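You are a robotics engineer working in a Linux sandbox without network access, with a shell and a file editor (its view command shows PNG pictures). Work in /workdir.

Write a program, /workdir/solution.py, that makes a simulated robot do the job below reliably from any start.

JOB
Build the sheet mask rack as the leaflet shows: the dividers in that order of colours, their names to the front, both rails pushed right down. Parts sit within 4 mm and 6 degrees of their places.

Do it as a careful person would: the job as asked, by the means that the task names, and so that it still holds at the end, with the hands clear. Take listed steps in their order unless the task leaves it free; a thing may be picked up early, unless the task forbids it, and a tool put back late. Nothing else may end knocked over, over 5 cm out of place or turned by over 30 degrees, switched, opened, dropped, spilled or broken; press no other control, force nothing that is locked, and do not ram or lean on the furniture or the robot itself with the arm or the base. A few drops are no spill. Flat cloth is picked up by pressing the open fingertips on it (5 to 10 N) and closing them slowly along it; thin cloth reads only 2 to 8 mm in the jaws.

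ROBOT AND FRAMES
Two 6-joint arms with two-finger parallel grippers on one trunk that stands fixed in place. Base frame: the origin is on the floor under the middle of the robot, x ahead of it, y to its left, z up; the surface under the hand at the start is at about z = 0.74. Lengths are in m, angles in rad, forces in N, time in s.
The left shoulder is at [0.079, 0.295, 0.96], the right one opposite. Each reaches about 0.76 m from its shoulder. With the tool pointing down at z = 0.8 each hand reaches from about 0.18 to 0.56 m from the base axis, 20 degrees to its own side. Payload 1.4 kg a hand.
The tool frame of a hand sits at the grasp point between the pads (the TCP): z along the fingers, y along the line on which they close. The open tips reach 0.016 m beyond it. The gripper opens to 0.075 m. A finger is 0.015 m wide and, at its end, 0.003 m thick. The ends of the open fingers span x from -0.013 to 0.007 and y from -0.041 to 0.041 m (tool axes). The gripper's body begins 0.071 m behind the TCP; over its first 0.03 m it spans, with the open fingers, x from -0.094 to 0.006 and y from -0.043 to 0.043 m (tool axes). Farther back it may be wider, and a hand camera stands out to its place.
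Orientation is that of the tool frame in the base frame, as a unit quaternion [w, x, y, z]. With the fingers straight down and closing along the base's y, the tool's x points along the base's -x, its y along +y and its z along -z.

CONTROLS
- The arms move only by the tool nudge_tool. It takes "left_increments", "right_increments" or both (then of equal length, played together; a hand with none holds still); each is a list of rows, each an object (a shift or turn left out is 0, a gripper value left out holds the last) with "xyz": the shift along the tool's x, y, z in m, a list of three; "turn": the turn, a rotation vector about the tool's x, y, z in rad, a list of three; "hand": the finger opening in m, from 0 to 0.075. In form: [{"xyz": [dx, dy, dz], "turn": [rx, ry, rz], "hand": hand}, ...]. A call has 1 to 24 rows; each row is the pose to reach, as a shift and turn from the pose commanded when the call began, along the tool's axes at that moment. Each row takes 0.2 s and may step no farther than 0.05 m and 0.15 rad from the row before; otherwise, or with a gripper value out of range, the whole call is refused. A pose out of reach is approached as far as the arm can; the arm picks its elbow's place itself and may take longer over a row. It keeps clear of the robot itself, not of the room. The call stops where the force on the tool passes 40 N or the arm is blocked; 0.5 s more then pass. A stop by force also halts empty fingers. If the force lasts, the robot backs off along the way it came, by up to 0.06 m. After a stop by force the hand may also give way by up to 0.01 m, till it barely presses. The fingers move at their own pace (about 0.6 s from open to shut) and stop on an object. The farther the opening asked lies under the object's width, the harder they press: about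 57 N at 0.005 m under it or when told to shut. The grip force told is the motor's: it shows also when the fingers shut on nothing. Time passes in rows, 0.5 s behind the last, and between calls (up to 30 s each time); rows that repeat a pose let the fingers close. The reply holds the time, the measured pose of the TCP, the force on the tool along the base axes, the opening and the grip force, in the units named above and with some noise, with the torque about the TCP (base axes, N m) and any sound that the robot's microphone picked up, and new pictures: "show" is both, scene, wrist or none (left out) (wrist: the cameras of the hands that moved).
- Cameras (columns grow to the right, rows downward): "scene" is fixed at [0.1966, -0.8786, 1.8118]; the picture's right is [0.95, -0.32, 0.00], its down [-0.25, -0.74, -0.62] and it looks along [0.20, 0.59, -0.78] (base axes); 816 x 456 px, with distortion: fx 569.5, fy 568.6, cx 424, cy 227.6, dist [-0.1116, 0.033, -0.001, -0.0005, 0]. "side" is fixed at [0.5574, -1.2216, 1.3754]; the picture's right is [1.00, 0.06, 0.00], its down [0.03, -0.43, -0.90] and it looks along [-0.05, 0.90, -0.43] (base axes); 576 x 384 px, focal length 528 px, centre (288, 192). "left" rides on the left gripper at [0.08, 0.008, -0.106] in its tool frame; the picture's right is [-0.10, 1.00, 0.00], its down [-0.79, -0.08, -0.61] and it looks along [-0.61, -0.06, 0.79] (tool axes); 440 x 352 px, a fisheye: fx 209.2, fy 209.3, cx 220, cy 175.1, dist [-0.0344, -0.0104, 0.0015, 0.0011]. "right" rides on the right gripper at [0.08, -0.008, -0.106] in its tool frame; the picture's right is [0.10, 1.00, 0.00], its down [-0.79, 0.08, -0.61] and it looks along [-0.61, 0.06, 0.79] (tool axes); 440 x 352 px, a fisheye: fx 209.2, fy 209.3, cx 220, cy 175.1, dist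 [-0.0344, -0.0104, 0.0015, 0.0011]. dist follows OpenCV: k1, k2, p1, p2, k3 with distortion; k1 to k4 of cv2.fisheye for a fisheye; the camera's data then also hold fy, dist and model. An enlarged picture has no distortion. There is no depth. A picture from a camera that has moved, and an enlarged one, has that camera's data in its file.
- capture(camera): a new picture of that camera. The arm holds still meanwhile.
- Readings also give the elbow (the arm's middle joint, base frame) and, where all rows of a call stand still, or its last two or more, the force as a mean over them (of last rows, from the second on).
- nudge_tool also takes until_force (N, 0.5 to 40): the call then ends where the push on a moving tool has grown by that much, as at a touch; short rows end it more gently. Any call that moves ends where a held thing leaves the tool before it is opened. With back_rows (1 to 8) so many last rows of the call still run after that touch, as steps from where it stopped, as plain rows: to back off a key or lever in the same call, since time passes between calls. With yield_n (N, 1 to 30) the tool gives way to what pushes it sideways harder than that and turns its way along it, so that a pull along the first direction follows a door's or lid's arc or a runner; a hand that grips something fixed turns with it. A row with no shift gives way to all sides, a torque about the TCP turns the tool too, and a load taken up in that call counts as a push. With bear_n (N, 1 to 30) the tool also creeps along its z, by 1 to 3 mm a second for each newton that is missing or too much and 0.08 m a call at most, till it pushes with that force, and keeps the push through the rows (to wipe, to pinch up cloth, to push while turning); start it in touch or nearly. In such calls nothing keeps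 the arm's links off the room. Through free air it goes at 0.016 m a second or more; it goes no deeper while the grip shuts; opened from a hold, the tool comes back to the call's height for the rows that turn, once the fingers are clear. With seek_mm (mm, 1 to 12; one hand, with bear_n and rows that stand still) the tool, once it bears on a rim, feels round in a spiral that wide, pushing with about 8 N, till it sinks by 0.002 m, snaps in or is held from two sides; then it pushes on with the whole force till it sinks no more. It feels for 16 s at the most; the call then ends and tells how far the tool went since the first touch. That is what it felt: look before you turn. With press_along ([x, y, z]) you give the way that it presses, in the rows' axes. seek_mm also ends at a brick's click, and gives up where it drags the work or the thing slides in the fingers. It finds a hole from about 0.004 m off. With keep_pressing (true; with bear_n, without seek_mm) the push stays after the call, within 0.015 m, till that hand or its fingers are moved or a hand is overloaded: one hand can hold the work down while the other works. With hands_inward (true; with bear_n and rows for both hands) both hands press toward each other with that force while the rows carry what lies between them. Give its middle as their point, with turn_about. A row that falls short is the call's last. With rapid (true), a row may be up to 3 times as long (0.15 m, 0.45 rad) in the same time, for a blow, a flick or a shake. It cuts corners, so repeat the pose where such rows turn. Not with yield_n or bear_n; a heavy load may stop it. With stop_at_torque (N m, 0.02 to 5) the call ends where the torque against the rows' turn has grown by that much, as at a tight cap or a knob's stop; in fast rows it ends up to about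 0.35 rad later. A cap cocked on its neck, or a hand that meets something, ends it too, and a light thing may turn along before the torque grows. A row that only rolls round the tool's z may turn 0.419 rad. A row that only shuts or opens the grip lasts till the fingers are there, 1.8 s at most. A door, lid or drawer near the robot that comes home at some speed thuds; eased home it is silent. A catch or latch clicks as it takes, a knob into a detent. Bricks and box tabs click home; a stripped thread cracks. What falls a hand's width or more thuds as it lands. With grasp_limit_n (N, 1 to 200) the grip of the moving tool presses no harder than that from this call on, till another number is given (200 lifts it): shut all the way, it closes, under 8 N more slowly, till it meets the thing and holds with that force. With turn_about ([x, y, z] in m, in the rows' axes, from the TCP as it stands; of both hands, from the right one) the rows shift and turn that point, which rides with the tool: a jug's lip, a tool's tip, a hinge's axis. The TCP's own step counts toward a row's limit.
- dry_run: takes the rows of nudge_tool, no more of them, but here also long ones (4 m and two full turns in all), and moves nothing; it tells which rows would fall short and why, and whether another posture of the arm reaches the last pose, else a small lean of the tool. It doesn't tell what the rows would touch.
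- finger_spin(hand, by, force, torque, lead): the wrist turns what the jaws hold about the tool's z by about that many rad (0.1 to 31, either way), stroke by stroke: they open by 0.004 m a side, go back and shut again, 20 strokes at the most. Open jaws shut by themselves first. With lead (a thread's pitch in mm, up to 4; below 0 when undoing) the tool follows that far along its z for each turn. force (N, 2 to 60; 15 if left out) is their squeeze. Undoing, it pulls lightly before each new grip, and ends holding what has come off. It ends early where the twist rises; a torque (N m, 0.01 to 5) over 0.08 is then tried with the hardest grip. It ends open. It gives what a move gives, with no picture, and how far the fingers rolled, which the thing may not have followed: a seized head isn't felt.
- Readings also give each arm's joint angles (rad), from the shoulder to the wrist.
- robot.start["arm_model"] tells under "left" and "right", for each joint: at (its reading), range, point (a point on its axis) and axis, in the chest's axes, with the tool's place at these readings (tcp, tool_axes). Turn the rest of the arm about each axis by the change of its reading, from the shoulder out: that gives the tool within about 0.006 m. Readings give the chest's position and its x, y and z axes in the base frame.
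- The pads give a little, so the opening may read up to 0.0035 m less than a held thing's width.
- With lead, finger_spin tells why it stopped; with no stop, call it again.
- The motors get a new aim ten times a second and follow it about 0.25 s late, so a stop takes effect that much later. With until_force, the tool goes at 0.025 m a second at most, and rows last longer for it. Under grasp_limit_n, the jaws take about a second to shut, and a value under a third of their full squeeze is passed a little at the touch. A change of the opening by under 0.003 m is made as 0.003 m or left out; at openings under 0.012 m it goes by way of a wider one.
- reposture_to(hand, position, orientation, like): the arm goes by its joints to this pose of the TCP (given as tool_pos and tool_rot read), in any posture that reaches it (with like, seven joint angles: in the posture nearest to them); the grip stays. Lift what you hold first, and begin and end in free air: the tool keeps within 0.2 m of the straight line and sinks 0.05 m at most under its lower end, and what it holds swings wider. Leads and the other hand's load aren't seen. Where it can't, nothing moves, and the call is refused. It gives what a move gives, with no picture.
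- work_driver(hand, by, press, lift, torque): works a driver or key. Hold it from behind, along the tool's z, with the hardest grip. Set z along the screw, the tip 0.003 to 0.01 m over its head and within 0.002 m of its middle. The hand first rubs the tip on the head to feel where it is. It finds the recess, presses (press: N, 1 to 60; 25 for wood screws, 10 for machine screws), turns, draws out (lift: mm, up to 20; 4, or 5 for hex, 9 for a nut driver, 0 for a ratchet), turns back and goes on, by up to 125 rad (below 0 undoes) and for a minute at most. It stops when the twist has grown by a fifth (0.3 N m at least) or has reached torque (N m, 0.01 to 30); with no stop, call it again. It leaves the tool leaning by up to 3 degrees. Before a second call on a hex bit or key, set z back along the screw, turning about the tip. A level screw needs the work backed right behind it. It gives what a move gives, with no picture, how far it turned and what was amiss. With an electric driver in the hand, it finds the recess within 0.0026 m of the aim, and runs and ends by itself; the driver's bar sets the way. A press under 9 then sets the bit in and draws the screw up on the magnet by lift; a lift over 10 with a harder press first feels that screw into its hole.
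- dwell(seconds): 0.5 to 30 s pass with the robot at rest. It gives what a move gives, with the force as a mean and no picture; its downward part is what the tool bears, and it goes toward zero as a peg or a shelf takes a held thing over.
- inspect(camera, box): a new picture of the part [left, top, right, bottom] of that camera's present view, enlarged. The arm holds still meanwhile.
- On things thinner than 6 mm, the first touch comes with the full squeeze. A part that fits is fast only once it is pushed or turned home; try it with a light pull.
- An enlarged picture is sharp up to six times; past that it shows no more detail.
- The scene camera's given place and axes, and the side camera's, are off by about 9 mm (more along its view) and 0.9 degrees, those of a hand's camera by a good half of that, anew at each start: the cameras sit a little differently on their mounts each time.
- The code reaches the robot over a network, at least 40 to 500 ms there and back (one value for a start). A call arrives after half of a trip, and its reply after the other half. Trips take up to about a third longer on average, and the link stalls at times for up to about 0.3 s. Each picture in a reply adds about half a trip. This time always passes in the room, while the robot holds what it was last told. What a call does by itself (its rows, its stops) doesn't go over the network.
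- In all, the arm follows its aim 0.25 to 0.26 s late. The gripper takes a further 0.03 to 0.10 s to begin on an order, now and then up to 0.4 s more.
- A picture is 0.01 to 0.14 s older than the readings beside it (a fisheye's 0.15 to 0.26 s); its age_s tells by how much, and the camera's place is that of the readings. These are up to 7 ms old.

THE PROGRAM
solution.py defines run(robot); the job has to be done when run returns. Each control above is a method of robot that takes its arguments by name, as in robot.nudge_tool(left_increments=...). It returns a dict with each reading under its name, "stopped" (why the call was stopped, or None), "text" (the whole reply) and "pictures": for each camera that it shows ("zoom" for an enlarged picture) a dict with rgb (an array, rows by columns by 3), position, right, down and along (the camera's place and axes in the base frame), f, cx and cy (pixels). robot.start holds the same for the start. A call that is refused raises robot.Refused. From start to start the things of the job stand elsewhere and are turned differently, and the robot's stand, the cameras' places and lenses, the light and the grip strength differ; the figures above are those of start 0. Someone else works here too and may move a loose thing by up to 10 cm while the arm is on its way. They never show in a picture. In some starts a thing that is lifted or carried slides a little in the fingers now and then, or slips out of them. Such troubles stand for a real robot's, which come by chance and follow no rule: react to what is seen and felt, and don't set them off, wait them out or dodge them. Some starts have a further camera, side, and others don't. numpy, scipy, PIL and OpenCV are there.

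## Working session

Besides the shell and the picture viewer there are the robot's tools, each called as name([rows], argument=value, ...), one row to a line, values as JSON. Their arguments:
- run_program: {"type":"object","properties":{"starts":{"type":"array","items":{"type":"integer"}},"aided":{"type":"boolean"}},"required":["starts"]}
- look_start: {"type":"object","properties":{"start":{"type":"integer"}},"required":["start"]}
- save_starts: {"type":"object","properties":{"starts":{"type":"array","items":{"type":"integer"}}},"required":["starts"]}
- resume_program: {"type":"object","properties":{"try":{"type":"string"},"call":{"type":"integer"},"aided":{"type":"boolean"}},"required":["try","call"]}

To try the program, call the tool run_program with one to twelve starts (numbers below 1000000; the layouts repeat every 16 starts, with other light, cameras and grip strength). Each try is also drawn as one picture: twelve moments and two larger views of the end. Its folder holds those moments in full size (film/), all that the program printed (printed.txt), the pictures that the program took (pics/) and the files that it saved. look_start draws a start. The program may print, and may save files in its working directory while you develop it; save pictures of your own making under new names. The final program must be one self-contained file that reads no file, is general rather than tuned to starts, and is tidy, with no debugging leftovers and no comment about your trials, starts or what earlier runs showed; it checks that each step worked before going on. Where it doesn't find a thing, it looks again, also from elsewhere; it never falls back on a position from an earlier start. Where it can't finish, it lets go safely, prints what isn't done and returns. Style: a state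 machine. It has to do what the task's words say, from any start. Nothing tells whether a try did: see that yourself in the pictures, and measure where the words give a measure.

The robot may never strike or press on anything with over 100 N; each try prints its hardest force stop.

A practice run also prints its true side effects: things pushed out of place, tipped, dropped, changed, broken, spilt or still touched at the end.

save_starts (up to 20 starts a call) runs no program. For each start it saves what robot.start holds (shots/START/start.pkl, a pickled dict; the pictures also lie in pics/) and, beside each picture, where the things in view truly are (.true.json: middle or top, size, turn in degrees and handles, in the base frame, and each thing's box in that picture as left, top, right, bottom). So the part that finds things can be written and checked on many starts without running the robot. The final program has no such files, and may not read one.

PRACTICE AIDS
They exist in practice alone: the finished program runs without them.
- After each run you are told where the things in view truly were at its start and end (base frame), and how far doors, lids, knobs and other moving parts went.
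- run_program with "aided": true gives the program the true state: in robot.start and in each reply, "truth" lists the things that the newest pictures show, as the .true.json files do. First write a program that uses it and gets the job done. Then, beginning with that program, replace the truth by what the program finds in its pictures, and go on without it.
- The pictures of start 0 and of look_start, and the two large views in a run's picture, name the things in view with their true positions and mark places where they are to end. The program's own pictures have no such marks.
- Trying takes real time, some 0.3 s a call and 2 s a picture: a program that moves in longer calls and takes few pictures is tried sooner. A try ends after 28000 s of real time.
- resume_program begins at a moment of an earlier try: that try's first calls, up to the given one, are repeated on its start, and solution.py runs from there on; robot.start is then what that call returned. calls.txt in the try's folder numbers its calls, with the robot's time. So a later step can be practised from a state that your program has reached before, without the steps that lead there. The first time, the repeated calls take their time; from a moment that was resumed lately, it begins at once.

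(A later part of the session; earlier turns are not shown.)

```bash
cd /workdir && cat src/g_job.py | tail -n +341
```

```text
            picking = merits + rate(cell, arm, part, part.pose, grips, part.opening_for(grips[0]),
                                    LEEWAY * by_edges(grips[0]), self.spare)
            picks = best_few(picking, 120)
            if len(picks):
                picking[picks] += passing_on(grips[picks], grips_for(part)[0], takings[arm])
                options += [(picking[picks[i]], arm, grips[picks[i]]) for i in best_few(picking[picks], 8)]
        for _, self.arm, self.grasp in sorted(options, key=itemgetter(0), reverse=True):
            if choose_handover(cell, part, self.arm, self.grasp, takings[self.arm], any_way=True):
                return self.pick
        raise Setback(f"neither hand can get at the fallen {part.name}")

    def plan(self):
        """Chooses the hand and the grip for the pick, and what has to be drawn nearer first."""
        cell, part = self.cell, self.part
        stands, (grips, holds) = (part.parent, cell.base), grips_for(part)
        leeway = LEEWAY * min(cell.setbacks, 3) / 4

        def nearer(stand, pull):
            return stand.imagined_at(stand.local @ frame(-EX * pull))

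        @cache
        def picking(arm, pull):
            with nearer(part.parent, pull):
                return holds + rate(cell, arm, part, part.rest_pose, grips, part.wide, spare=self.spare)

        @cache
        def setting(arm, pull):
            with nearer(cell.base, pull):
                return [holds + self.rate_setting(arm, grips, berth, leeway).max(0) for berth in self.berths()]

        def trouble(pulls):
            return sum(20 * MM + pull + 0.1 * (stand.drawn + pull + 5 * MM > MOST_OUT_OF_PLACE)
                       for stand, pull in zip(stands, pulls) if pull)

        for pulls in sorted(itertools.product(PULLS, PULLS), key=trouble):
            if part.parent is cell.base and pulls[0] != pulls[1]:
                continue
            choice = choose_grasp(cell, part, {arm: picking(arm, pulls[0]) for arm in cell.arms.values()},
                                  *({arm: setting(arm, pulls[1])[i] for arm in cell.arms.values()} for i in (0, -1)))
            if choice:
                self.arm, self.grasp = choice
                self.pulls = {stand: pull + 5 * MM for stand, pull in zip(stands, pulls) if pull}
                return self.draw_nearer if self.pulls else self.pick
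        raise Setback(f"neither hand can bring the {part.name} to its place")

    def draw_nearer(self):
        for stand, pull in self.pulls.items():
            self.slide(stand, -pull)
        return self.plan

    def pick(self):
        arm, part = self.arm, self.part
        self.reach_for(arm, part, self.grasp, part.opening_for(self.grasp))
        part.local = invert(part.parent.pose) @ part.rest_pose
        if not arm.take(part):
            part.known = False
            raise Setback(f"the fingers missed the {part.name}")
        self.move(arm, shifted(arm.pose, EZ * 30 * MM), pace=8 * MM)
        return self.carry

    def carry(self):
        """Decides how the part gets to its seat: straight, by the other hand, by the front groove or by a tray."""
        cell, part, arm = self.cell, self.part, self.arm
        grip, (grips, holds) = invert(part.local), grips_for(part)
        for self.berth in () if by_edges(grip) else self.berths():
            if self.rate_setting(arm, grip[None], self.berth, LEEWAY).max() > -np.inf:
                return self.approach
            taking = holds + self.rate_setting(cell.other(arm), grips, self.berth, LEEWAY / 2).max(0)
            self.handover = choose_handover(cell, part, arm, grip, taking) or choose_handover(cell, part, arm, grip, taking, True)
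            if self.handover:
                return self.hand_over
        if self.tray_place():
            return self.put_back
        self.handover = choose_handover(cell, part, arm, grip, self.rate_rescue(arm), any_way=True)
        if not self.handover:
            raise Setback(f"the {arm.side} hand cannot pass the {part.name} on")
        return self.hand_over

    def hand_over(self):
        cell, part, giver = self.cell, self.part, self.arm
        taker, (take, place) = cell.other(giver), self.handover
        back = part.shape.backed_off(take[None])[0]
        self.make_room(giver, [place @ invert(part.local)])
        self.travel(giver, place @ invert(part.local))
        taker.grip(part.wide)
        self.face_load(giver)
        self.sight_load(giver)
        if hand_gaps(invert(part.local)[None], take[None]) < HANDS_APART / 2:
            return self.carry
        self.travel(taker, part.pose @ back)
        self.sight_load(giver)
        self.move(taker, part.pose @ back, part.pose @ take, pace=12 * MM)
        self.sight_load(giver)
        self.check(taker, taker.home_in(part.pose @ take, spread(1, 1)))
        if not taker.take(part):
            raise Setback(f"the fingers missed the {part.name}")
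        self.arm = taker
        self.let_go(giver, part)
        return self.carry

    def put_back(self):
        """Stands the part in a tray, to grip it anew or to be rid of it."""
        part, arm, (tray, place) = self.part, self.arm, self.tray_place()

        def above(height):
            return shifted(tray.pose @ place @ invert(part.local), EZ * height * MM)

        self.make_room(arm, [above(0)])
        self.travel(arm, above(50))
        for height in (28, 22):
            self.look([arm], tray)
            self.check(arm, arm.home_in(above(height), spread(0.7, 0.5)))
        arm.move(above(-6), pace=2.5 * MM, until_force=self.touch)
        if arm.pose[2, 3] > above(9)[2, 3]:
            raise Setback(f"the {part.name} does not go into the {tray.name}")
        part.parent, part.local = tray, place
        self.let_go(arm, part)
        return self.next_part

    def approach(self):
        """Brings the part near its seat and, if there is room, the other hand's camera to where it sees both."""
        cell, part, arm = self.cell, self.part, self.arm
        watcher, grip = cell.other(arm), invert(part.local)
        turn = int(self.rate_setting(arm, grip[None], self.berth, LEEWAY).argmax())
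        self.way = turn if part.is_rail else 1 if transform(grip, EZ * -30 * MM)[1] > 0 else -1
        goal = self.releases(self.berth)[turn] @ grip
        waiting = [shifted(goal, cell.base.pose[:3, :3] @ shift) for shift in part.waiting]
        self.make_room(arm, [goal, *waiting])
        self.travel(arm, *waiting)
        side = cell.base.pose[:3, :3] @ [-1, np.sign(part.seat[1, 3]), 0]
        visits = [arm.pose, goal @ BACK_OFF]
        with arm.hand.imagined_at(shifted(goal, EZ * 18 * MM)):
            poses = vantage(cell, watcher, transform(part.pose, part.shape.face), side, visits, cell.base)
        self.watcher, self.tries = watcher if self.try_travel(watcher, *poses[:2], *poses[9:10]) else None, 0
        return self.align

    def align(self):
        part, arm = self.part, self.arm
        tolerance = spread([1.3, 0.7, 2] if part.is_rail else [0.8, 1.3, 2], [1, 1.2, 0.6])
        for _ in range(6):
            if not self.sees_part(self.look_at_rack()):
                raise LoadUnseen(f"the {part.name} is not seen in the hand")
            if self.rate_setting(arm, invert(part.local)[None], self.berth, 1.5 * LEEWAY).max() == -np.inf:
                return self.carry
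            (hover, *_), lead = self.way_in()
            miss = np.abs(difference(hover @ lead, part.pose @ lead))
            if (miss < tolerance).all():
                break
            if miss[3:].max() > 15 * DEG:
                return self.approach
            self.check(arm, arm.home_in(hover @ invert(part.local), spread(0.7, 0.5)))
            if arm.fell_short:
                raise Setback(f"the {arm.side} arm does not reach the {part.name}'s place")
        return self.insert

    def insert(self):
        """Lowers the part along its way in; a plate that sticks on the last stretch gets a second push.

        A plate is far enough in once the groove holds both its ends; a rail, once it has caught all
        the ears and lies over the notches.
        """
        base, part, arm = self.cell.base, self.part, self.arm
        start = invert(base.pose) @ arm.pose
        for first in (1, -2):
            arm.move(*(self.way_in()[0][first:] @ invert(part.local)), pace=2.5 * MM, until_force=self.touch)
            self.check(arm)
            seen = self.sees_part(self.look_at_rack())
            gap = part.height_above(base.pose @ self.berth) if seen else np.inf
            if part.is_rail or not 2 * MM < gap < 12 * MM:
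                break
        outward = abs(transform(invert(base.pose) @ part.pose, EZ * RAIL_TEETH)[1]) - abs(part.seat[1, 3])
        caught = gap < part.play or gap < RAIL_CAUGHT and outward < 1 * MM if part.is_rail else gap < PLATE_CAUGHT
        if caught and gap > -5 * MM:
            return self.release
        self.move(arm, shifted(arm.pose, EZ * 8 * MM), base.pose @ start, pace=4 * MM)
        self.tries += 1
        if self.tries > 3:
            raise Setback(f"the {part.name} does not go in")
        return self.align

    def release(self):
        """Lets go. A seated plate is tipped to the back of its play, so that all stand alike for the rails."""
        base, part, arm = self.cell.base, self.part, self.arm
        part.attach(base)
        if not part.is_rail and self.for_good:
            arm.load = None
            arm.grip(part.narrow)
            push = arm.width / 2 - part.shape.high[0] + MOST_SWAY * (arm.pose[2, 3] - part.pose[2, 3])
            self.move(arm, shifted(arm.pose, push * base.pose[:3, 0]), pace=3 * MM, rest=2)
        self.let_go(arm, part)
        self.tries = 0
        return self.press if part.is_rail else self.verify

    def press(self):
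        """Pushes a rail right down with the closed fingertips."""
        cell, part = self.cell, self.part
        part.local, self.berth = shifted(part.seat, EX * np.median(cell.sways())), part.seat
        grips, holds = grips_for(part)
        spots = part.lowered([0, 1, 12 + 9], 5) @ grips
        arm, spot = self.best_grip(cell.base, spots, lambda arm: holds + 3 * (arm is self.arm), 0, LEEWAY)
        self.arm, self.watcher = arm, self.watcher if arm is self.arm else None
        self.reach_for(arm, cell.base, spot, 0)
        arm.move(shifted(cell.base.pose @ spot, -EZ * (12 + self.touch) * MM), pace=2.5 * MM, until_force=self.touch)
        self.move(arm, cell.base.pose @ spot, cell.base.pose @ spot @ BACK_OFF, pace=10 * MM)
        return self.verify

    def verify(self):
        """Checks that the part has gone home. One that has not is pressed harder or set anew."""
        part = self.part
        self.arm.grip(part.wide)
        gap = self.cell.gap_under(self.look_at_rack(), part, self.berth)
        part.placed = gap < part.play and self.for_good
        self.tries += 1
        if gap < part.play:
            return self.next_part
        if part.is_rail and part.known:
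            return self.press if self.tries < 3 else self.plan
        raise Setback(f"the {part.name} has not gone home")

    def straighten(self):
        """Stands a leaning plate upright with a slow, light pinch; rails take the others along."""
        cell, plate = self.cell, self.stray_plate()
        self.nudges += 1
        grips, holds = grips_for(plate)
        arm, grip = self.best_grip(plate, grips, lambda arm: grips[:, 2, 3] / (20 * MM) + np.minimum(holds, 0.5), plate.wide, LEEWAY)
        self.reach_for(arm, plate, grip, plate.wide)
        arm.grip(0, force=3)
        plate.local = upright(plate.local)
        self.let_go(arm, plate)
        self.look([arm], cell.base)
        return self.next_part

    def reconsider(self):
        """Plans anew, with more reach to spare."""
        self.spare += 8 * MM
        return self.next_part

    def regain(self):
        """Finds a part that has slid far in the fingers, before it is carried anywhere."""
        cell, holder = self.cell, self.arm
        watcher = cell.other(holder)
        if clearance(cell, watcher, [watcher.pose])[0] < 25 * MM:
            self.move(watcher, watcher.pose @ BACK_OFF, pace=8 * MM)
        if clearance(cell, holder, [holder.pose])[0] < FAR:
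            self.move(holder, shifted(holder.pose, EZ * 30 * MM), pace=8 * MM)
        for _ in range(3):
            cell.setbacks += 1
            self.face_load(holder)
            if cell.look_at_load(holder):
                return self.carry
        raise Setback(f"the {self.part.name} is not to be seen in the hand")

    def recover(self):
        """Draws both hands back and surveys the table anew."""
        self.cell.setbacks += 1
        self.tries = self.spare = 0
        for arm in self.cell.arms.values():
            if arm.load and not arm.feels(arm.load):
                self.lost_at[arm.load] = arm.load.pose[:2, 3]
                arm.load.known, arm.load = False, None
            if not arm.load and self.part:
                arm.grip(max(arm.width, self.part.narrow + 8 * MM))
            if clearance(self.cell, arm, [arm.pose])[0] < 25 * MM:
                arm.move(shifted(arm.pose, EZ * 35 * MM) if arm.load else arm.pose @ BACK_OFF, pace=8 * MM)
        for arm in self.cell.arms.values():
            self.park(arm)
        return self.survey

    def tidy_up(self):
        """Puts back what was drawn far, and stands the rack upright."""
        for stand in self.cell.stands:
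            if stand.drawn > MOST_OUT_OF_PLACE and self.cell.setbacks < 4:
                self.slide(stand, stand.drawn - MOST_OUT_OF_PLACE / 2)
        return self.straighten if self.stray_plate() else self.look_over

    def look_over(self):
        """Checks from both sides that the rails are right down and that the rack is upright."""
        cell = self.cell
        for side, rail in cell.rails.items():
            arm = cell.arms[side]
            views = self.look_from(arm, cell.base, transform(rail.seat, rail.shape.face), [-0.5, arm.sign, 0])
            rail.placed, rail.known = cell.gap_under(views, rail, rail.seat) < rail.play, True
        return self.finish if all(part.placed for part in cell.parts) and not self.stray_plate() else self.next_part

    def finish(self):
        """Puts down what is still held, takes the hands away and tells what is not done."""
        cell = self.cell
        with suppress(*self.failures):
            if self.arm and self.arm.load and self.tray_place():
                self.put_back()
        for arm in cell.arms.values():
            with suppress(*self.failures):
                if arm.load:
                    self.park(arm)
                    arm.move(shifted(arm.pose, -EZ * 0.22), pace=5 * MM, until_force=8)
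                    self.let_go(arm, arm.load)
                self.park(arm)
        missing = [part.name for part in cell.parts if not part.placed]
        if missing:
            print("Not in place:", ", ".join(missing))
        elif abs(np.median(cell.sways())) > LEANING:
            print("The rack is built, but it still leans.")
        else:
            print("The rack is built.")


def run(robot):
    Job(robot).run()
```

```bash
cd /workdir && cat src/d_arm.py
```

```text
# -------------------------------------------------------------------------------------- arms

class Setback(Exception):
    """A step did not work out; the part at hand is begun anew."""


class OutOfReach(Setback):
    """Seen from close by, a chosen grip is out of reach; nothing has been touched yet."""


class LoadUnseen(Setback):
    """The fingers still hold the part, but it is not seen where it was in them."""


class Kinematics:
    """Closed-form kinematics of one arm, for stacks of poses and of joint angles."""

    def __init__(self, start, side):
        model, used = start["arm_model"][side], [0, 1, 3, 4, 5, 6]
        chest = from_axes(start["chest position"], *start["chest axes"])
        self.zero, self.limits = np.array(model["at"])[used], np.array(model["range"])[used]
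        self.points = transform(chest, np.array(model["point"])[used])
        self.axes = unit(np.array(model["axis"])[used] @ chest[:3, :3].T)
        self.tool = chest @ from_axes(model["tcp"], *model["tool_axes"])
        (tool,), (points,), (axes,) = self.forward(np.array([[0, 0, np.pi / 2, 0, np.pi / 2, 0]]))
        upper, fore = points[2] - points[1], points[3] - points[2]
        wrist = np.r_[points[4, :2], points[5, 2]]
        self.column = points[0, :2]
        self.shoulder = np.array([points[1, 0] - points[0, 0], points[1, 2]])
        self.lengths = np.hypot(*upper[::2]), np.hypot(*fore[::2]), wrist[0] - points[3, 0]
        self.slopes = np.arctan2(upper[2], upper[0]), np.arctan2(fore[2], fore[0])
        self.signs = np.sign([axes[0, 2], axes[4, 2], axes[5, 0]])
        self.wrist = transform(invert(tool), wrist)

    def forward(self, joints):
        """The tool's poses, and a point on each joint's axis with that axis."""
        pose, points, axes = np.tile(np.eye(4), (len(joints), 1, 1)), [], []
        for angles, point, axis in zip((joints - self.zero).T, self.points, self.axes):
            points.append(transform(pose, point))
            axes.append(pose[:, :3, :3] @ axis)
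            joint = np.tile(np.eye(4), (len(joints), 1, 1))
            joint[:, :3, :3] = Rotation.from_rotvec(angles[:, None] * axis).as_matrix()
            joint[:, :3, 3] = point - joint[:, :3, :3] @ point
            pose = pose @ joint
        return pose @ self.tool, np.stack(points, 1), np.stack(axes, 1)

    def inverse(self, poses):
        """Joint angles, and the reach that is left (below zero where a pose is out of reach)."""
        upper, fore, link = self.lengths
        wrist = transform(poses, self.wrist)
        dx, dy = (wrist[:, :2] - self.column).T
        swing = np.arctan2(dy, dx)
        cos, sin = np.cos(swing), np.sin(swing)
        x, z = poses[:, :3, 0], poses[:, :3, 2]
        pitch = np.arctan2(z[:, 2], z[:, 0] * cos + z[:, 1] * sin)
        pitch -= 2 * np.pi * (pitch > np.pi / 2)
        out = np.hypot(dx, dy) - link * np.cos(pitch) - self.shoulder[0]
        up = wrist[:, 2] - link * np.sin(pitch) - self.shoulder[1]
        span = np.hypot(out, up)
        bend = np.arccos(np.clip((span ** 2 - upper ** 2 - fore ** 2) / (2 * upper * fore), -1, 1))
        lift = self.slopes[0] - np.arctan2(up, out) - np.arctan2(fore * np.sin(bend), upper + fore * np.cos(bend))
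        elbow = bend - self.slopes[0] + self.slopes[1]
        sway = np.arcsin(np.clip(z[:, 1] * cos - z[:, 0] * sin, -1, 1))
        level = np.c_[np.sin(pitch) * cos, np.sin(pitch) * sin, -np.cos(pitch)]
        roll = np.arctan2((np.cross(level, x) * z).sum(1), (level * x).sum(1))
        joints = np.c_[self.signs[0] * swing, lift, np.pi / 2 + elbow, -pitch - lift - elbow,
                       np.pi / 2 + self.signs[1] * sway, self.signs[2] * roll]
        room = np.minimum(joints - self.limits[:, 0], self.limits[:, 1] - joints).min(1)
        return joints, np.minimum(upper + fore - span, 0.25 * (room - 0.03))


class Arm:
    """One arm with its hand in the model. Poses are true ones: the readings' error is learnt."""

    # Offsets of the joints, their sag, and the model's place against the robot's frame.
    ERROR_SIZES = np.r_[np.array([1.5, 2, 2, 2, 2, 2, 0, 2, 2, 8, 4, 0]) * DEG, spread([10, 10, 4], [0.4, 0.4, 2.5])]
    LOOK_NOISE = spread(2, 0.5)

    def __init__(self, robot, side):
        self.robot, self.side = robot, side
        self.sign = 1 if side == "left" else -1
        self.kinematics = Kinematics(robot.start, side)
        self.hand = Body(side + " hand", PalmShape())
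        self.fingers = [Body(side + " finger", FingerShape(s), parent=self.hand) for s in (-1, 1)]
        self.motor = Body(side + " wrist motor", BlockShape([0, -30, -30], [92, 30, 30]), parent=self.hand)
        self.load, self.calibrated, self.fell_short = None, False, False
        self.lessons, self.last_look = [], None
        self.weights, self.cover = np.zeros(len(self.ERROR_SIZES)), np.eye(len(self.ERROR_SIZES))
        self.take_readings(robot.start)
        self.lens = robot.start["pictures"][side]
        mount = from_axes(*(self.lens[key] for key in ("position", "right", "down", "along")))
        self.camera = Camera(side + " camera", parent=self.hand, local=invert(self.read) @ mount)

    @property
    def pose(self):
        return self.hand.local

    def take_readings(self, reply):
        w, *xyz = reply[self.side + "_tool_rot"]
        self.read = frame(reply[self.side + "_tool_pos"], Rotation.from_quat([*xyz, w]).as_rotvec())
        self.width, self.force = reply[self.side + "_grip_width"], np.array(reply[self.side + "_force"])
        self.hand.local = self.offset(self.read[None], self.error(self.read[None]))[0]
        for finger in self.fingers:
            finger.local = frame(EY * finger.shape.side * self.width / 2)
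        _, (end,), _ = self.rods(self.pose[None])[-1]
        along = unit(transform(invert(self.pose), end) - self.kinematics.wrist)
        self.motor.local = from_axes(self.kinematics.wrist, along, np.cross(EZ, along), EZ)

    @staticmethod
    def offset(poses, errors):
        result = poses.copy()
        result[:, :3, 3] += errors[:, :3]
        result[:, :3, :3] = Rotation.from_rotvec(errors[:, 3:]).as_matrix() @ poses[:, :3, :3]
        return result

    def error_terms(self, poses):
        _, points, axes = self.kinematics.forward(self.kinematics.inverse(poses)[0])
        tip, mass = poses[:, None, :3, 3], transform(poses, [-0.044, 0, -0.12])[:, None]
        joints = np.concatenate([np.cross(axes, tip - points), axes], 2)
        sag = joints * (np.cross(mass - points, -EZ) * axes).sum(2)[..., None]
        place = np.tile(np.eye(6), (len(poses), 1, 1))
        place[:, 3:, :3] = np.cross(np.eye(3), tip - [0.45, -0.1, TABLE])
        return np.swapaxes(np.concatenate([joints, sag, place], 1), 1, 2) * self.ERROR_SIZES

    def nearness(self, poses):
        """From 1 at the pose of the last look to 0 far from it."""
        if self.last_look is None:
            return np.zeros(len(poses))
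        gap = poses[:, :3] - self.last_look[0][:3]
        return np.exp(-(gap[:, :, 3] ** 2).sum(1) / 0.15 ** 2 - (gap[:, :, :3] ** 2).sum((1, 2)) / 0.7 ** 2)

    def error(self, poses):
        rest = 0 if self.last_look is None else self.nearness(poses)[:, None] * self.last_look[1]
        return self.error_terms(poses) @ self.weights + rest

    def doubt(self):
        return self.doubt_at(self.read)

    def doubt_at(self, pose):
        """How far the hand may be from where the model has it."""
        terms = self.error_terms(pose[None])[0]
        variance = np.diag(terms @ self.cover @ terms.T) + 2 * self.LOOK_NOISE ** 2
        size = np.sqrt(variance.reshape(2, 3).mean(1)).repeat(3)
        return np.maximum(size * np.sqrt(1 - self.nearness(pose[None])[0]), spread(1.5, 0.4))

    def learn(self):
        """Takes the hand's pose in the model, as a look has just found it, for the true one."""
        error = np.r_[self.pose[:3, 3] - self.read[:3, 3],
                      Rotation.from_matrix(self.pose[:3, :3] @ self.read[:3, :3].T).as_rotvec()]
        terms = self.error_terms(self.read[None])[0]
        if self.nearness(self.read[None])[0] > 0.9:
            self.lessons.pop()
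        self.lessons.append(np.c_[terms, error] / self.LOOK_NOISE[:, None])
        table = np.vstack(self.lessons[-25:])
        self.cover = np.linalg.inv(table[:, :-1].T @ table[:, :-1] + np.eye(len(self.weights)))
        self.weights = self.cover @ table[:, :-1].T @ table[:, -1]
        self.last_look = self.read, error - terms @ self.weights

    def as_read(self, poses):
        """What the readings will say when the hand truly is at these poses."""
        read = poses = np.array(poses)
        for _ in range(3):
            read = self.offset(poses, -self.error(read))
        return read

    def solve(self, poses):
        return self.kinematics.inverse(self.as_read(poses))

    def poses_at(self, joints):
        read = self.kinematics.forward(joints)[0]
        return self.offset(read, self.error(read))

    def rods(self, poses):
        """Ends and radii of the elbow, the forearm and the wrist's motors."""
        _, points, axes = self.kinematics.forward(self.kinematics.inverse(poses)[0])
        wrist = transform(poses, self.kinematics.wrist)
        elbow, end = points[:, 2], points[:, 3]
        upward = unit(np.cross(end - elbow, axes[:, 2]))
        return [(elbow, 0.6 * elbow + 0.4 * points[:, 1], 0.07),
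                (elbow + 0.03 * upward, end, 0.045),
                (end - 0.015 * axes[:, 3], end + 0.015 * axes[:, 3], 0.038),
                (wrist, wrist + 0.069 * self.kinematics.signs[1] * axes[:, 4], 0.038)]

    def own_gap(self, poses):
        """The gap between the camera on its stalk and the upper arm."""
        _, points, _ = self.kinematics.forward(self.kinematics.inverse(poses)[0])
        return rod_distance(transform(poses, self.camera.local[:3, 3]), points[:, 1], points[:, 2], 0.05)

    def run(self, rows, **options):
        reply = self.robot.nudge_tool(**{self.side + "_increments": rows}, **options)
        self.take_readings(reply)
        self.fell_short = any("out of reach" in key for key in reply)
        return reply

    def move(self, *poses, pace=25 * MM, rest=1, **options):
        """Goes through the poses in straight lines. Returns why it was stopped, if it was."""
        path = [self.read]
        for goal in self.as_read(poses):
            origin = path[-1]
            step = difference(origin, goal)
            count = max(1, int(np.ceil(max(np.linalg.norm(step[:3]) / pace, np.linalg.norm(step[3:]) / 0.11) - 0.05)))
            path += [moved(origin, step * (k + 1) / count) for k in range(count)]
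        path = path[1:] + path[-1:] * rest
        for first in range(0, len(path), 20):
            steps = [difference(self.read, pose) for pose in path[first:first + 20]]
            if np.linalg.norm(steps[0][:3]) > 0.048 or np.linalg.norm(steps[0][3:]) > 0.145:
                return "fell behind"
            reply = self.run([{"xyz": step[:3].tolist(), "turn": step[3:].tolist()} for step in steps], **options)
            if reply["stopped"] or "leant on" in reply["text"]:
                return reply["stopped"] or "it leans on something"
        return None

    def home_in(self, goal, tolerance):
        """Moves to the goal, and again as long as the joints' friction leaves the hand short of it."""
        for _ in range(2):
            stopped = self.move(goal, pace=12 * MM, rest=4)
            if stopped or (np.abs(difference(goal, self.pose)) < tolerance).all():
                return stopped
        return None

    def grip(self, opening, force=200):
        if abs(opening - self.width) > 1.5 * MM:
            self.run([{"hand": float(opening)}] * 3, grasp_limit_n=force)

    def take(self, part):
        """Shuts the fingers on the part, which lines up with the pads."""
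        self.grip(0)
        if not self.feels(part):
            return False
        grip = invert(part.pose) @ self.pose
        axis, sides = part.shape.jaws(grip)
        turn = frame(turn=np.cross(grip[:3, 1], axis * np.sign(grip[:3, 1] @ axis)))[:3, :3]
        middle = grip[:3, 3] + axis * (sides.mean() - axis @ grip[:3, 3])
        part.parent, part.local = self.hand, invert(from_axes(middle, *(turn @ grip[:3, :3]).T))
        self.load, part.fallen = part, False
        return True

    def feels(self, part):
        _, sides = part.shape.jaws(invert(part.pose) @ self.pose)
        return -2.6 * MM < self.width - np.ptp(sides) < 1.5 * MM
```

```bash
cd /workdir && cat src/c_vision.py
```

```text
# ------------------------------------------------------------------------------------ vision

# The stretch of log chroma (red over green, blue over both) that each colour covers from its
# palest to its fullest, and the darkest and brightest it gets.
COLOURS = {
    "white": ((-0.02, -0.02), (0.05, -0.15), 35, 255),
    "grey": ((0.02, -0.08), (0.06, -0.17), 45, 255),
    "wood": ((0.17, -0.38), (0.30, -0.75), 25, 255),
    "olive": ((0.12, -0.28), (0.28, -0.85), 0, 95),
    "honey": ((0.18, -0.65), (0.30, -1.90), 15, 255),
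    "pomegranate": ((0.24, -0.14), (0.90, -0.08), 15, 255),
    "aloe": ((-0.12, -0.22), (-1.10, -0.32), 10, 255),
    "cucumber": ((-0.14, -0.10), (-1.50, 0.58), 10, 255),
    "blueberry": ((0.00, 0.05), (-0.35, 0.85), 10, 255),
}
TRAY_TINT = np.exp([0.06, 0.02, -0.08])


def likeness(rgb, colour):
    """From 0 to 1: how much each pixel is of that colour."""
    if colour is None:
        return np.ones(rgb.shape[:-1])
    pale, full, darkest, brightest = COLOURS[colour]
    red, green, blue = np.moveaxis(np.log(rgb + 6), -1, 0)
    chroma = np.stack([red - green, blue - (red + green) / 2], -1)
    miss = rod_distance(chroma, np.array(pale), np.array(full), 0)
    tolerance = 0.07 + 0.12 * np.linalg.norm(chroma - COLOURS["white"][1], axis=-1)
    light = rgb.mean(-1)
    outside = np.maximum(np.maximum(darkest - light, light - brightest), 0)
    return np.exp(-(miss / tolerance) ** 2 - (outside / 20) ** 2)


class Camera(Body):
    """A camera on a hand; its gains take the colour cast out of its pictures."""

    gains = np.ones(3, np.float32)


class View:
    """One picture, taken by a camera of the model."""

    def __init__(self, picture, camera):
        self.camera = camera
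        self.rgb = cv2.GaussianBlur(picture["rgb"] * camera.gains, (0, 0), 0.7)
        self.size = np.array(self.rgb.shape[1::-1])
        self.focal = np.array([picture["f"], picture.get("fy", picture["f"])])
        self.centre = np.array([picture["cx"], picture["cy"]])
        self.bend = picture.get("dist")

    def project(self, points):
        """The pixels of points in the room; what the lens cannot see lands far outside."""
        local = transform(invert(self.camera.pose), points)
        off_axis = np.maximum(np.linalg.norm(local[..., :2], axis=-1), 1e-9)
        angle = np.arctan2(off_axis, local[..., 2])
        if self.bend is None:
            radius = np.tan(np.minimum(angle, 1.5))
        else:
            radius = angle * np.polyval([*self.bend[::-1], 1], angle ** 2) + 10 * (angle > 1.03)
        return local[..., :2] * (radius / off_axis)[..., None] * self.focal + self.centre

    def contains(self, pixels, border=2):
        return ((pixels > border) & (pixels < self.size - 1 - border)).all(-1)

    def sample(self, pixels, image=None):
        return cv2.remap(self.rgb if image is None else image, pixels.astype(np.float32), None,
                         cv2.INTER_LINEAR, borderMode=cv2.BORDER_REPLICATE)

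    def hidden(self, points, bodies, owner=None):
        eye = self.camera.pose[:3, 3]
        hidden = np.zeros(len(points), bool)
        for body in bodies:
            margin = -0.4 * MM if body is owner else 1.5 * MM if isinstance(body.shape, ROBOT) else 0.0
            hidden[~hidden] = body.blocks(eye, points[~hidden], margin)
        return hidden

    def colours(self, body, points, bodies):
        """The colours of those of a body's points that are in sight."""
        points = transform(body.pose, points)
        pixels = self.project(points)
        return self.sample(pixels[None])[0][self.contains(pixels) & ~self.hidden(points, bodies, body)]


class Traces:
    """Points on the model's edges in one view, and the picture's edges that lie across them."""

    # How many picture edges are kept for each point, and the slant under which a face is too thin to tell.
    KEPT, GRAZING = 6, 0.1

    def __init__(self, view, body, bodies):
        self.view, self.body = view, body
        pose, edges = body.pose, body.shape.edges
        points = transform(pose, edges[:, :3])
        step, face, other = (edges[:, i:i + 3] @ pose[:3, :3].T for i in (3, 6, 9))
        sight = unit(view.camera.pose[:3, 3] - points)
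        facing, other_facing = (face * sight).sum(1), (other * sight).sum(1)
        pixels = view.project(points)
        kind = edges[:, 12]
        keep = np.where(kind == OUTLINE, np.maximum(facing, other_facing) > self.GRAZING, facing > 0.3)
        keep &= view.contains(pixels, 4)
        keep[keep] = ~view.hidden(points[keep], bodies, body)
        self.kind = np.where((kind == OUTLINE) & (np.minimum(facing, other_facing) > 0), SEAM, kind)[keep]
        self.points, self.pixels = points[keep], pixels[keep]
        slopes = np.stack([view.project(self.points + axis * 1e-5) - self.pixels for axis in np.eye(3)], -1) / 1e-5
        along = np.einsum("nij,nj->ni", slopes, step[keep])
        outward = np.where(kind[:, None] == DARK, other, face + other)[keep]
        self.across = unit(along[:, ::-1] * [1, -1])
        self.across *= np.sign(np.einsum("ni,nij,nj->n", self.across, slopes, outward) + 1e-9)[:, None]
        self.slope = np.einsum("ni,nij->nj", self.across, slopes)
        self.weight = edges[keep, 13] * np.minimum(np.linalg.norm(along, axis=1) / 6, 1)
        self.weight *= np.where(self.kind == SEAM, 0.4, 1)

    def leverage(self, body):
        """Pixels across the edges for each of the body's six motions."""
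        sign = int(self.body.rides_on(body)) - int(self.view.camera.rides_on(body))
        pose = body.pose
        moment = np.cross(self.points - pose[:3, 3], self.slope)
        return sign * np.hstack([self.slope @ pose[:3, :3], moment @ pose[:3, :3]])

    def search(self, reach):
        """The offsets and strengths of the best picture edges within reach of each point."""
        taps = np.arange(-reach - 4, reach + 5)
        line = self.pixels[:, None] + taps[:, None] * self.across[:, None]
        along = self.across[:, None, ::-1] * [1, -1]
        rgb = sum(self.view.sample(line + k * along) for k in (-1.5, 0, 1.5)) / 3
        change = rgb[:, 5:-3] - rgb[:, 3:-5]
        steep = np.where(self.kind[:, None] == DARK, np.maximum(-change.mean(2), 0),
                         np.sqrt((change ** 2).mean(2)))
        contrast = np.maximum(steep - 1.5, 0) / (rgb[:, 4:-4].mean(2) + 15)
        like = likeness(rgb, self.body.colour)
        inner, outer = like[:, 2:-6], like[:, 7:-1]
        strength = contrast / (contrast + 0.07) * np.select(
            [self.kind[:, None] == OUTLINE, self.kind[:, None] == SEAM],
            [(0.45 + 0.55 * inner) * (1 - 0.4 * outer), 0.45 + 0.55 * np.minimum(inner, outer)],
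            contrast / (contrast + 0.1) * 1.3)
        before, here, after = steep[:, :-2], steep[:, 1:-1], steep[:, 2:]
        peak = (here > before) & (here >= after) & self.view.contains(line[:, 5:-5])
        offsets = taps[5:-5] + 0.5 * (after - before) / np.maximum(2 * here - before - after, 1e-6) * peak
        strength = strength[:, 1:-1] * peak
        best = np.argsort(-strength * (1 - 0.3 * np.abs(offsets) / reach), axis=1)[:, :self.KEPT]
        return np.take_along_axis(offsets, best, 1), np.take_along_axis(strength, best, 1)


def agreement(offsets, strengths, shift, width):
    return strengths * np.exp(-0.5 * ((offsets - shift[:, None]) / width) ** 2)


def scatter_search(lever, weight, offsets, strengths, reach):
    """The motion (in standard deviations) that lays most edges right, by the cross-entropy method."""
    random = np.random.default_rng(0)
    bins = np.arange(-reach, reach + 1)
    gains, directions = np.linalg.eigh((lever * weight[:, None]).T @ lever / weight.sum())
    directions = directions[:, gains > 0.05]
    if not directions.size:
        return np.zeros(lever.shape[1])
    lever = (lever @ directions).astype(np.float32)
    mean, cover = np.zeros(directions.shape[1]), np.eye(directions.shape[1]) * 1.3
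    for width in np.geomspace(max(reach / 7, 2), 1.5, 8):
        table = (strengths[..., None] * np.exp(-0.5 * ((offsets[..., None] - bins) / width) ** 2)).max(1)
        table[:, [0, -1]] = 0
        table = (table * weight[:, None]).astype(np.float32)
        trials = random.multivariate_normal(mean, cover, 500)
        trials[0] = mean
        index = np.clip(trials.astype(np.float32) @ lever.T + (reach + 0.5), 0, 2 * reach).astype(np.int32)
        score = table.ravel()[index + np.arange(len(table)) * len(bins)].sum(1) / weight.sum()
        elite = trials[np.argsort(0.001 * (trials ** 2).sum(1) - score)[:40]]
        mean, cover = elite[:15].mean(0), 0.25 * cover + np.atleast_2d(np.cov(elite.T))
    return directions @ mean


def fit(views, bodies, targets, free, rough=True):
    """Moves the free bodies till the targets' edges lie on those of the pictures.

    free maps each body to the standard deviations of its six motions.
    """
    origin = {body: body.local for body in free}
    sigma = np.concatenate(list(free.values()))
    for first in (rough, False, False):
        traces = [Traces(view, target, bodies) for view in views for target in targets]
        traces = [trace for trace in traces if trace.weight.sum() > 0.1]
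        if not traces:
            return
        lever = np.vstack([np.hstack([trace.leverage(body) for body in free]) for trace in traces]) * sigma
        weight = np.concatenate([trace.weight for trace in traces])
        reach = int(np.clip(2.5 * np.percentile(np.linalg.norm(lever, axis=1), 90), 8, 48)) if first else 8
        offsets, strengths = (np.vstack(part) for part in zip(*(trace.search(reach) for trace in traces)))
        strayed = np.concatenate([difference(origin[body], body.local) for body in free]) / np.maximum(sigma, 1e-9)
        strayed[sigma == 0] = 0
        motion = scatter_search(lever, weight, offsets, strengths, reach) if first else np.zeros(len(sigma))
        for width in (3, 2.5, 2, 1.5, 1.2, 1, 1) if first else (1.5, 1.2, 1, 0.9, 0.9):
            votes = agreement(offsets, strengths, lever @ motion, width)
            total = votes.sum(1)
            aim = (votes * offsets).sum(1) / (total + 1e-9)
            trust = weight * total / (total + 0.15) / width ** 2
            motion = np.linalg.solve((lever * trust[:, None]).T @ lever + np.eye(len(sigma)),
                                     lever.T @ (trust * aim) - strayed)
        for body, step in zip(free, (motion * sigma).reshape(-1, 6)):
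            body.local = moved(body.local, step)


def support(views, bodies, targets):
    """How much of the targets' edges is in sight, and the share of it that the pictures bear out."""
    seen = matched = 0.0
    for view, target in itertools.product(views, targets):
        trace = Traces(view, target, bodies)
        if len(trace.weight):
            best = agreement(*trace.search(5), np.zeros(len(trace.weight)), 1.0).max(1)
            seen += trace.weight.sum()
            matched += trace.weight @ np.minimum(best / 0.2, 1)
    return seen, matched / (seen + 2)


def lay_out(view, body, bodies, plane, axes):
    """The picture on the x-y plane of a pose: its edges (at twice their angle) and the body's colour."""
    grid = transform(plane, np.stack([*np.meshgrid(*axes), np.zeros((len(axes[1]), len(axes[0])))], -1).reshape(-1, 3))
    pixels = view.project(grid)
    seen = view.contains(pixels)
    seen[seen] = ~view.hidden(grid[seen], [other for other in bodies if isinstance(other.shape, ROBOT)])
    seen = cv2.erode(seen.reshape(len(axes[1]), -1).astype(np.float32), np.ones((3, 3)))
    rgb = view.sample(pixels.reshape(*seen.shape, 2))
    dx, dy = (cv2.Sobel(rgb, -1, *order) / 4 / (rgb.mean(2, keepdims=True) + 15) for order in ((1, 0), (0, 1)))
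    grain = ((dx + 1j * dy) ** 2).mean(2)
    grain /= np.abs(grain) + 0.08 ** 2
    return (np.dstack([grain.real, grain.imag, likeness(rgb, body.colour) - 0.3]) * seen[..., None]).astype(np.float32)


def sweep(view, body, bodies, plane, extent, turns, count=3):
    """The likeliest poses of a body that can slide and turn in the x-y plane of a pose."""
    cell = 2 * MM
    into = invert(plane) @ body.pose
    edges = body.shape.edges
    points, steps = transform(into, edges[:, :3]), edges[:, 3:6] @ into[:3, :3].T
    flat = (np.abs(points[:, 2]) < 2.5 * MM) & (np.abs(steps[:, 2]) < 1 * MM)
    points, steps = points[flat, :2], steps[flat, :2]
    inside = transform(into, body.shape.face)[:, :2]
    half = int(np.linalg.norm(points, axis=1).max() / cell) + 3
    axes = [np.arange(-int(e / cell) - half, int(e / cell) + half + 1) * cell for e in extent]
    maps = cv2.GaussianBlur(lay_out(view, body, bodies, plane, axes), (0, 0), 1.0)
    found = []
    for turn in turns:
        spin = frame(turn=EZ * turn)[:2, :2]
        model = -((steps @ spin.T) @ [1, 1j]) ** 2
        model /= np.abs(model) * len(model)
        template = np.zeros((2 * half + 1, 2 * half + 1, 3), np.float32)
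        for channel, places, values in ((0, points, model.real), (1, points, model.imag), (2, inside, 0.5 / len(inside))):
            columns, rows = (np.round(places @ spin.T / cell).astype(int) + half).T
            np.add.at(template, (rows, columns, channel), values)
        _, score, _, (column, row) = cv2.minMaxLoc(cv2.matchTemplate(maps, template, cv2.TM_CCORR))
        found.append((score, axes[0][column + half], axes[1][row + half], turn))
    best = []
    for _, *place in sorted(found, reverse=True):
        if all((np.abs(np.subtract(place, other)) > [12 * MM, 12 * MM, 7 * DEG]).any() for other in best):
            best.append(place)
    return [plane @ frame([x, y, 0], EZ * turn) @ into for x, y, turn in best[:count]]


def rummage(view, body, bodies, place, count=4):
    """The likeliest poses of a plate that lies or leans anyhow near a place on the table.

    Many random poses are rated, and the best of them are then jolted ever more finely.
    """
    cell, half, random = 2 * MM, 130, np.random.default_rng(0)
    plane = frame([*place, TABLE + 30 * MM])
    maps = lay_out(view, body, bodies, plane, [np.arange(-half, half + 1) * cell] * 2)
    eye, middle = view.camera.pose[:3, 3] - plane[:3, 3], body.shape.face.mean(0)
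    rim = body.shape.edges[body.shape.edges[:, 6] > 0.9][::3]
    points = np.vstack([rim[:, :3], rim[:, :3] + rim[:, 3:6] / 2, body.shape.face[::5]]) - middle

    def poses_of(trials):
        """Trials hold x, y, the height of the lowest point and a quaternion."""
        poses = np.tile(np.eye(4), (len(trials), 1, 1))
        poses[:, :3, :3] = Rotation.from_quat(trials[:, 3:]).as_matrix()
        lowest = (poses[:, 2, :3] @ points[:len(rim)].T).min(1)
        poses[:, :3, 3] = np.c_[trials[:, :2], np.clip(trials[:, 2], 0, BaseShape.TOP) - lowest + TABLE - plane[2, 3]]
        return poses

    def rated(trials, blurred):
        poses = poses_of(trials)
        rays = transform(poses, points) - eye
        spots = (eye[:2] - rays[..., :2] * eye[2] / rays[..., 2:]) / cell + half
        found = cv2.remap(blurred, spots.astype(np.float32), None, cv2.INTER_LINEAR)
        steps = (spots[:, len(rim):2 * len(rim)] - spots[:, :len(rim)]) @ [1, 1j]
        edges = -(np.conj(steps ** 2) / (np.abs(steps) + 1e-9) * (found[:, :len(rim), :2] @ [1, 1j])).real.mean(1)
        facing = np.abs((poses[:, :3, 0] * unit(rays[:, -1])).sum(1))
        return (edges + 0.3 * found[:, 2 * len(rim):, 2].mean(1)) * np.minimum(facing / 0.6, 1)

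    trials = np.c_[random.uniform([-0.14, -0.14, 0], [0.14, 0.14, BaseShape.TOP], (300000, 3)), random.normal(size=(300000, 4))]
    trials[:, 3:] = unit(trials[:, 3:])
    blurred = cv2.GaussianBlur(maps, (0, 0), 3.5)
    scores = np.concatenate([rated(some, blurred) for some in np.split(trials, 30)])
    for size in np.geomspace(3.5, 0.8, 16):
        blurred = cv2.GaussianBlur(maps, (0, 0), size)
        trials = trials[np.argsort(-scores)[:int(300 * size)], None]
        trials = trials + random.normal(size=(len(trials), 16, 7)) * size * np.r_[[1 * MM] * 3, [0.008] * 4] * (np.arange(16) > 0)[:, None]
        scores = rated(trials.reshape(-1, 7), blurred).reshape(len(trials), -1)
        trials, scores = trials[np.arange(len(trials)), scores.argmax(1)], scores.max(1)
    best = []
    for pose in plane @ poses_of(trials[np.argsort(-scores)]) @ frame(-middle):
        if all(np.abs(transform(pose, rim[:, :3]) - transform(other, rim[:, :3])).max() > 25 * MM for other in best):
            best.append(pose)
    return best[:count]
```

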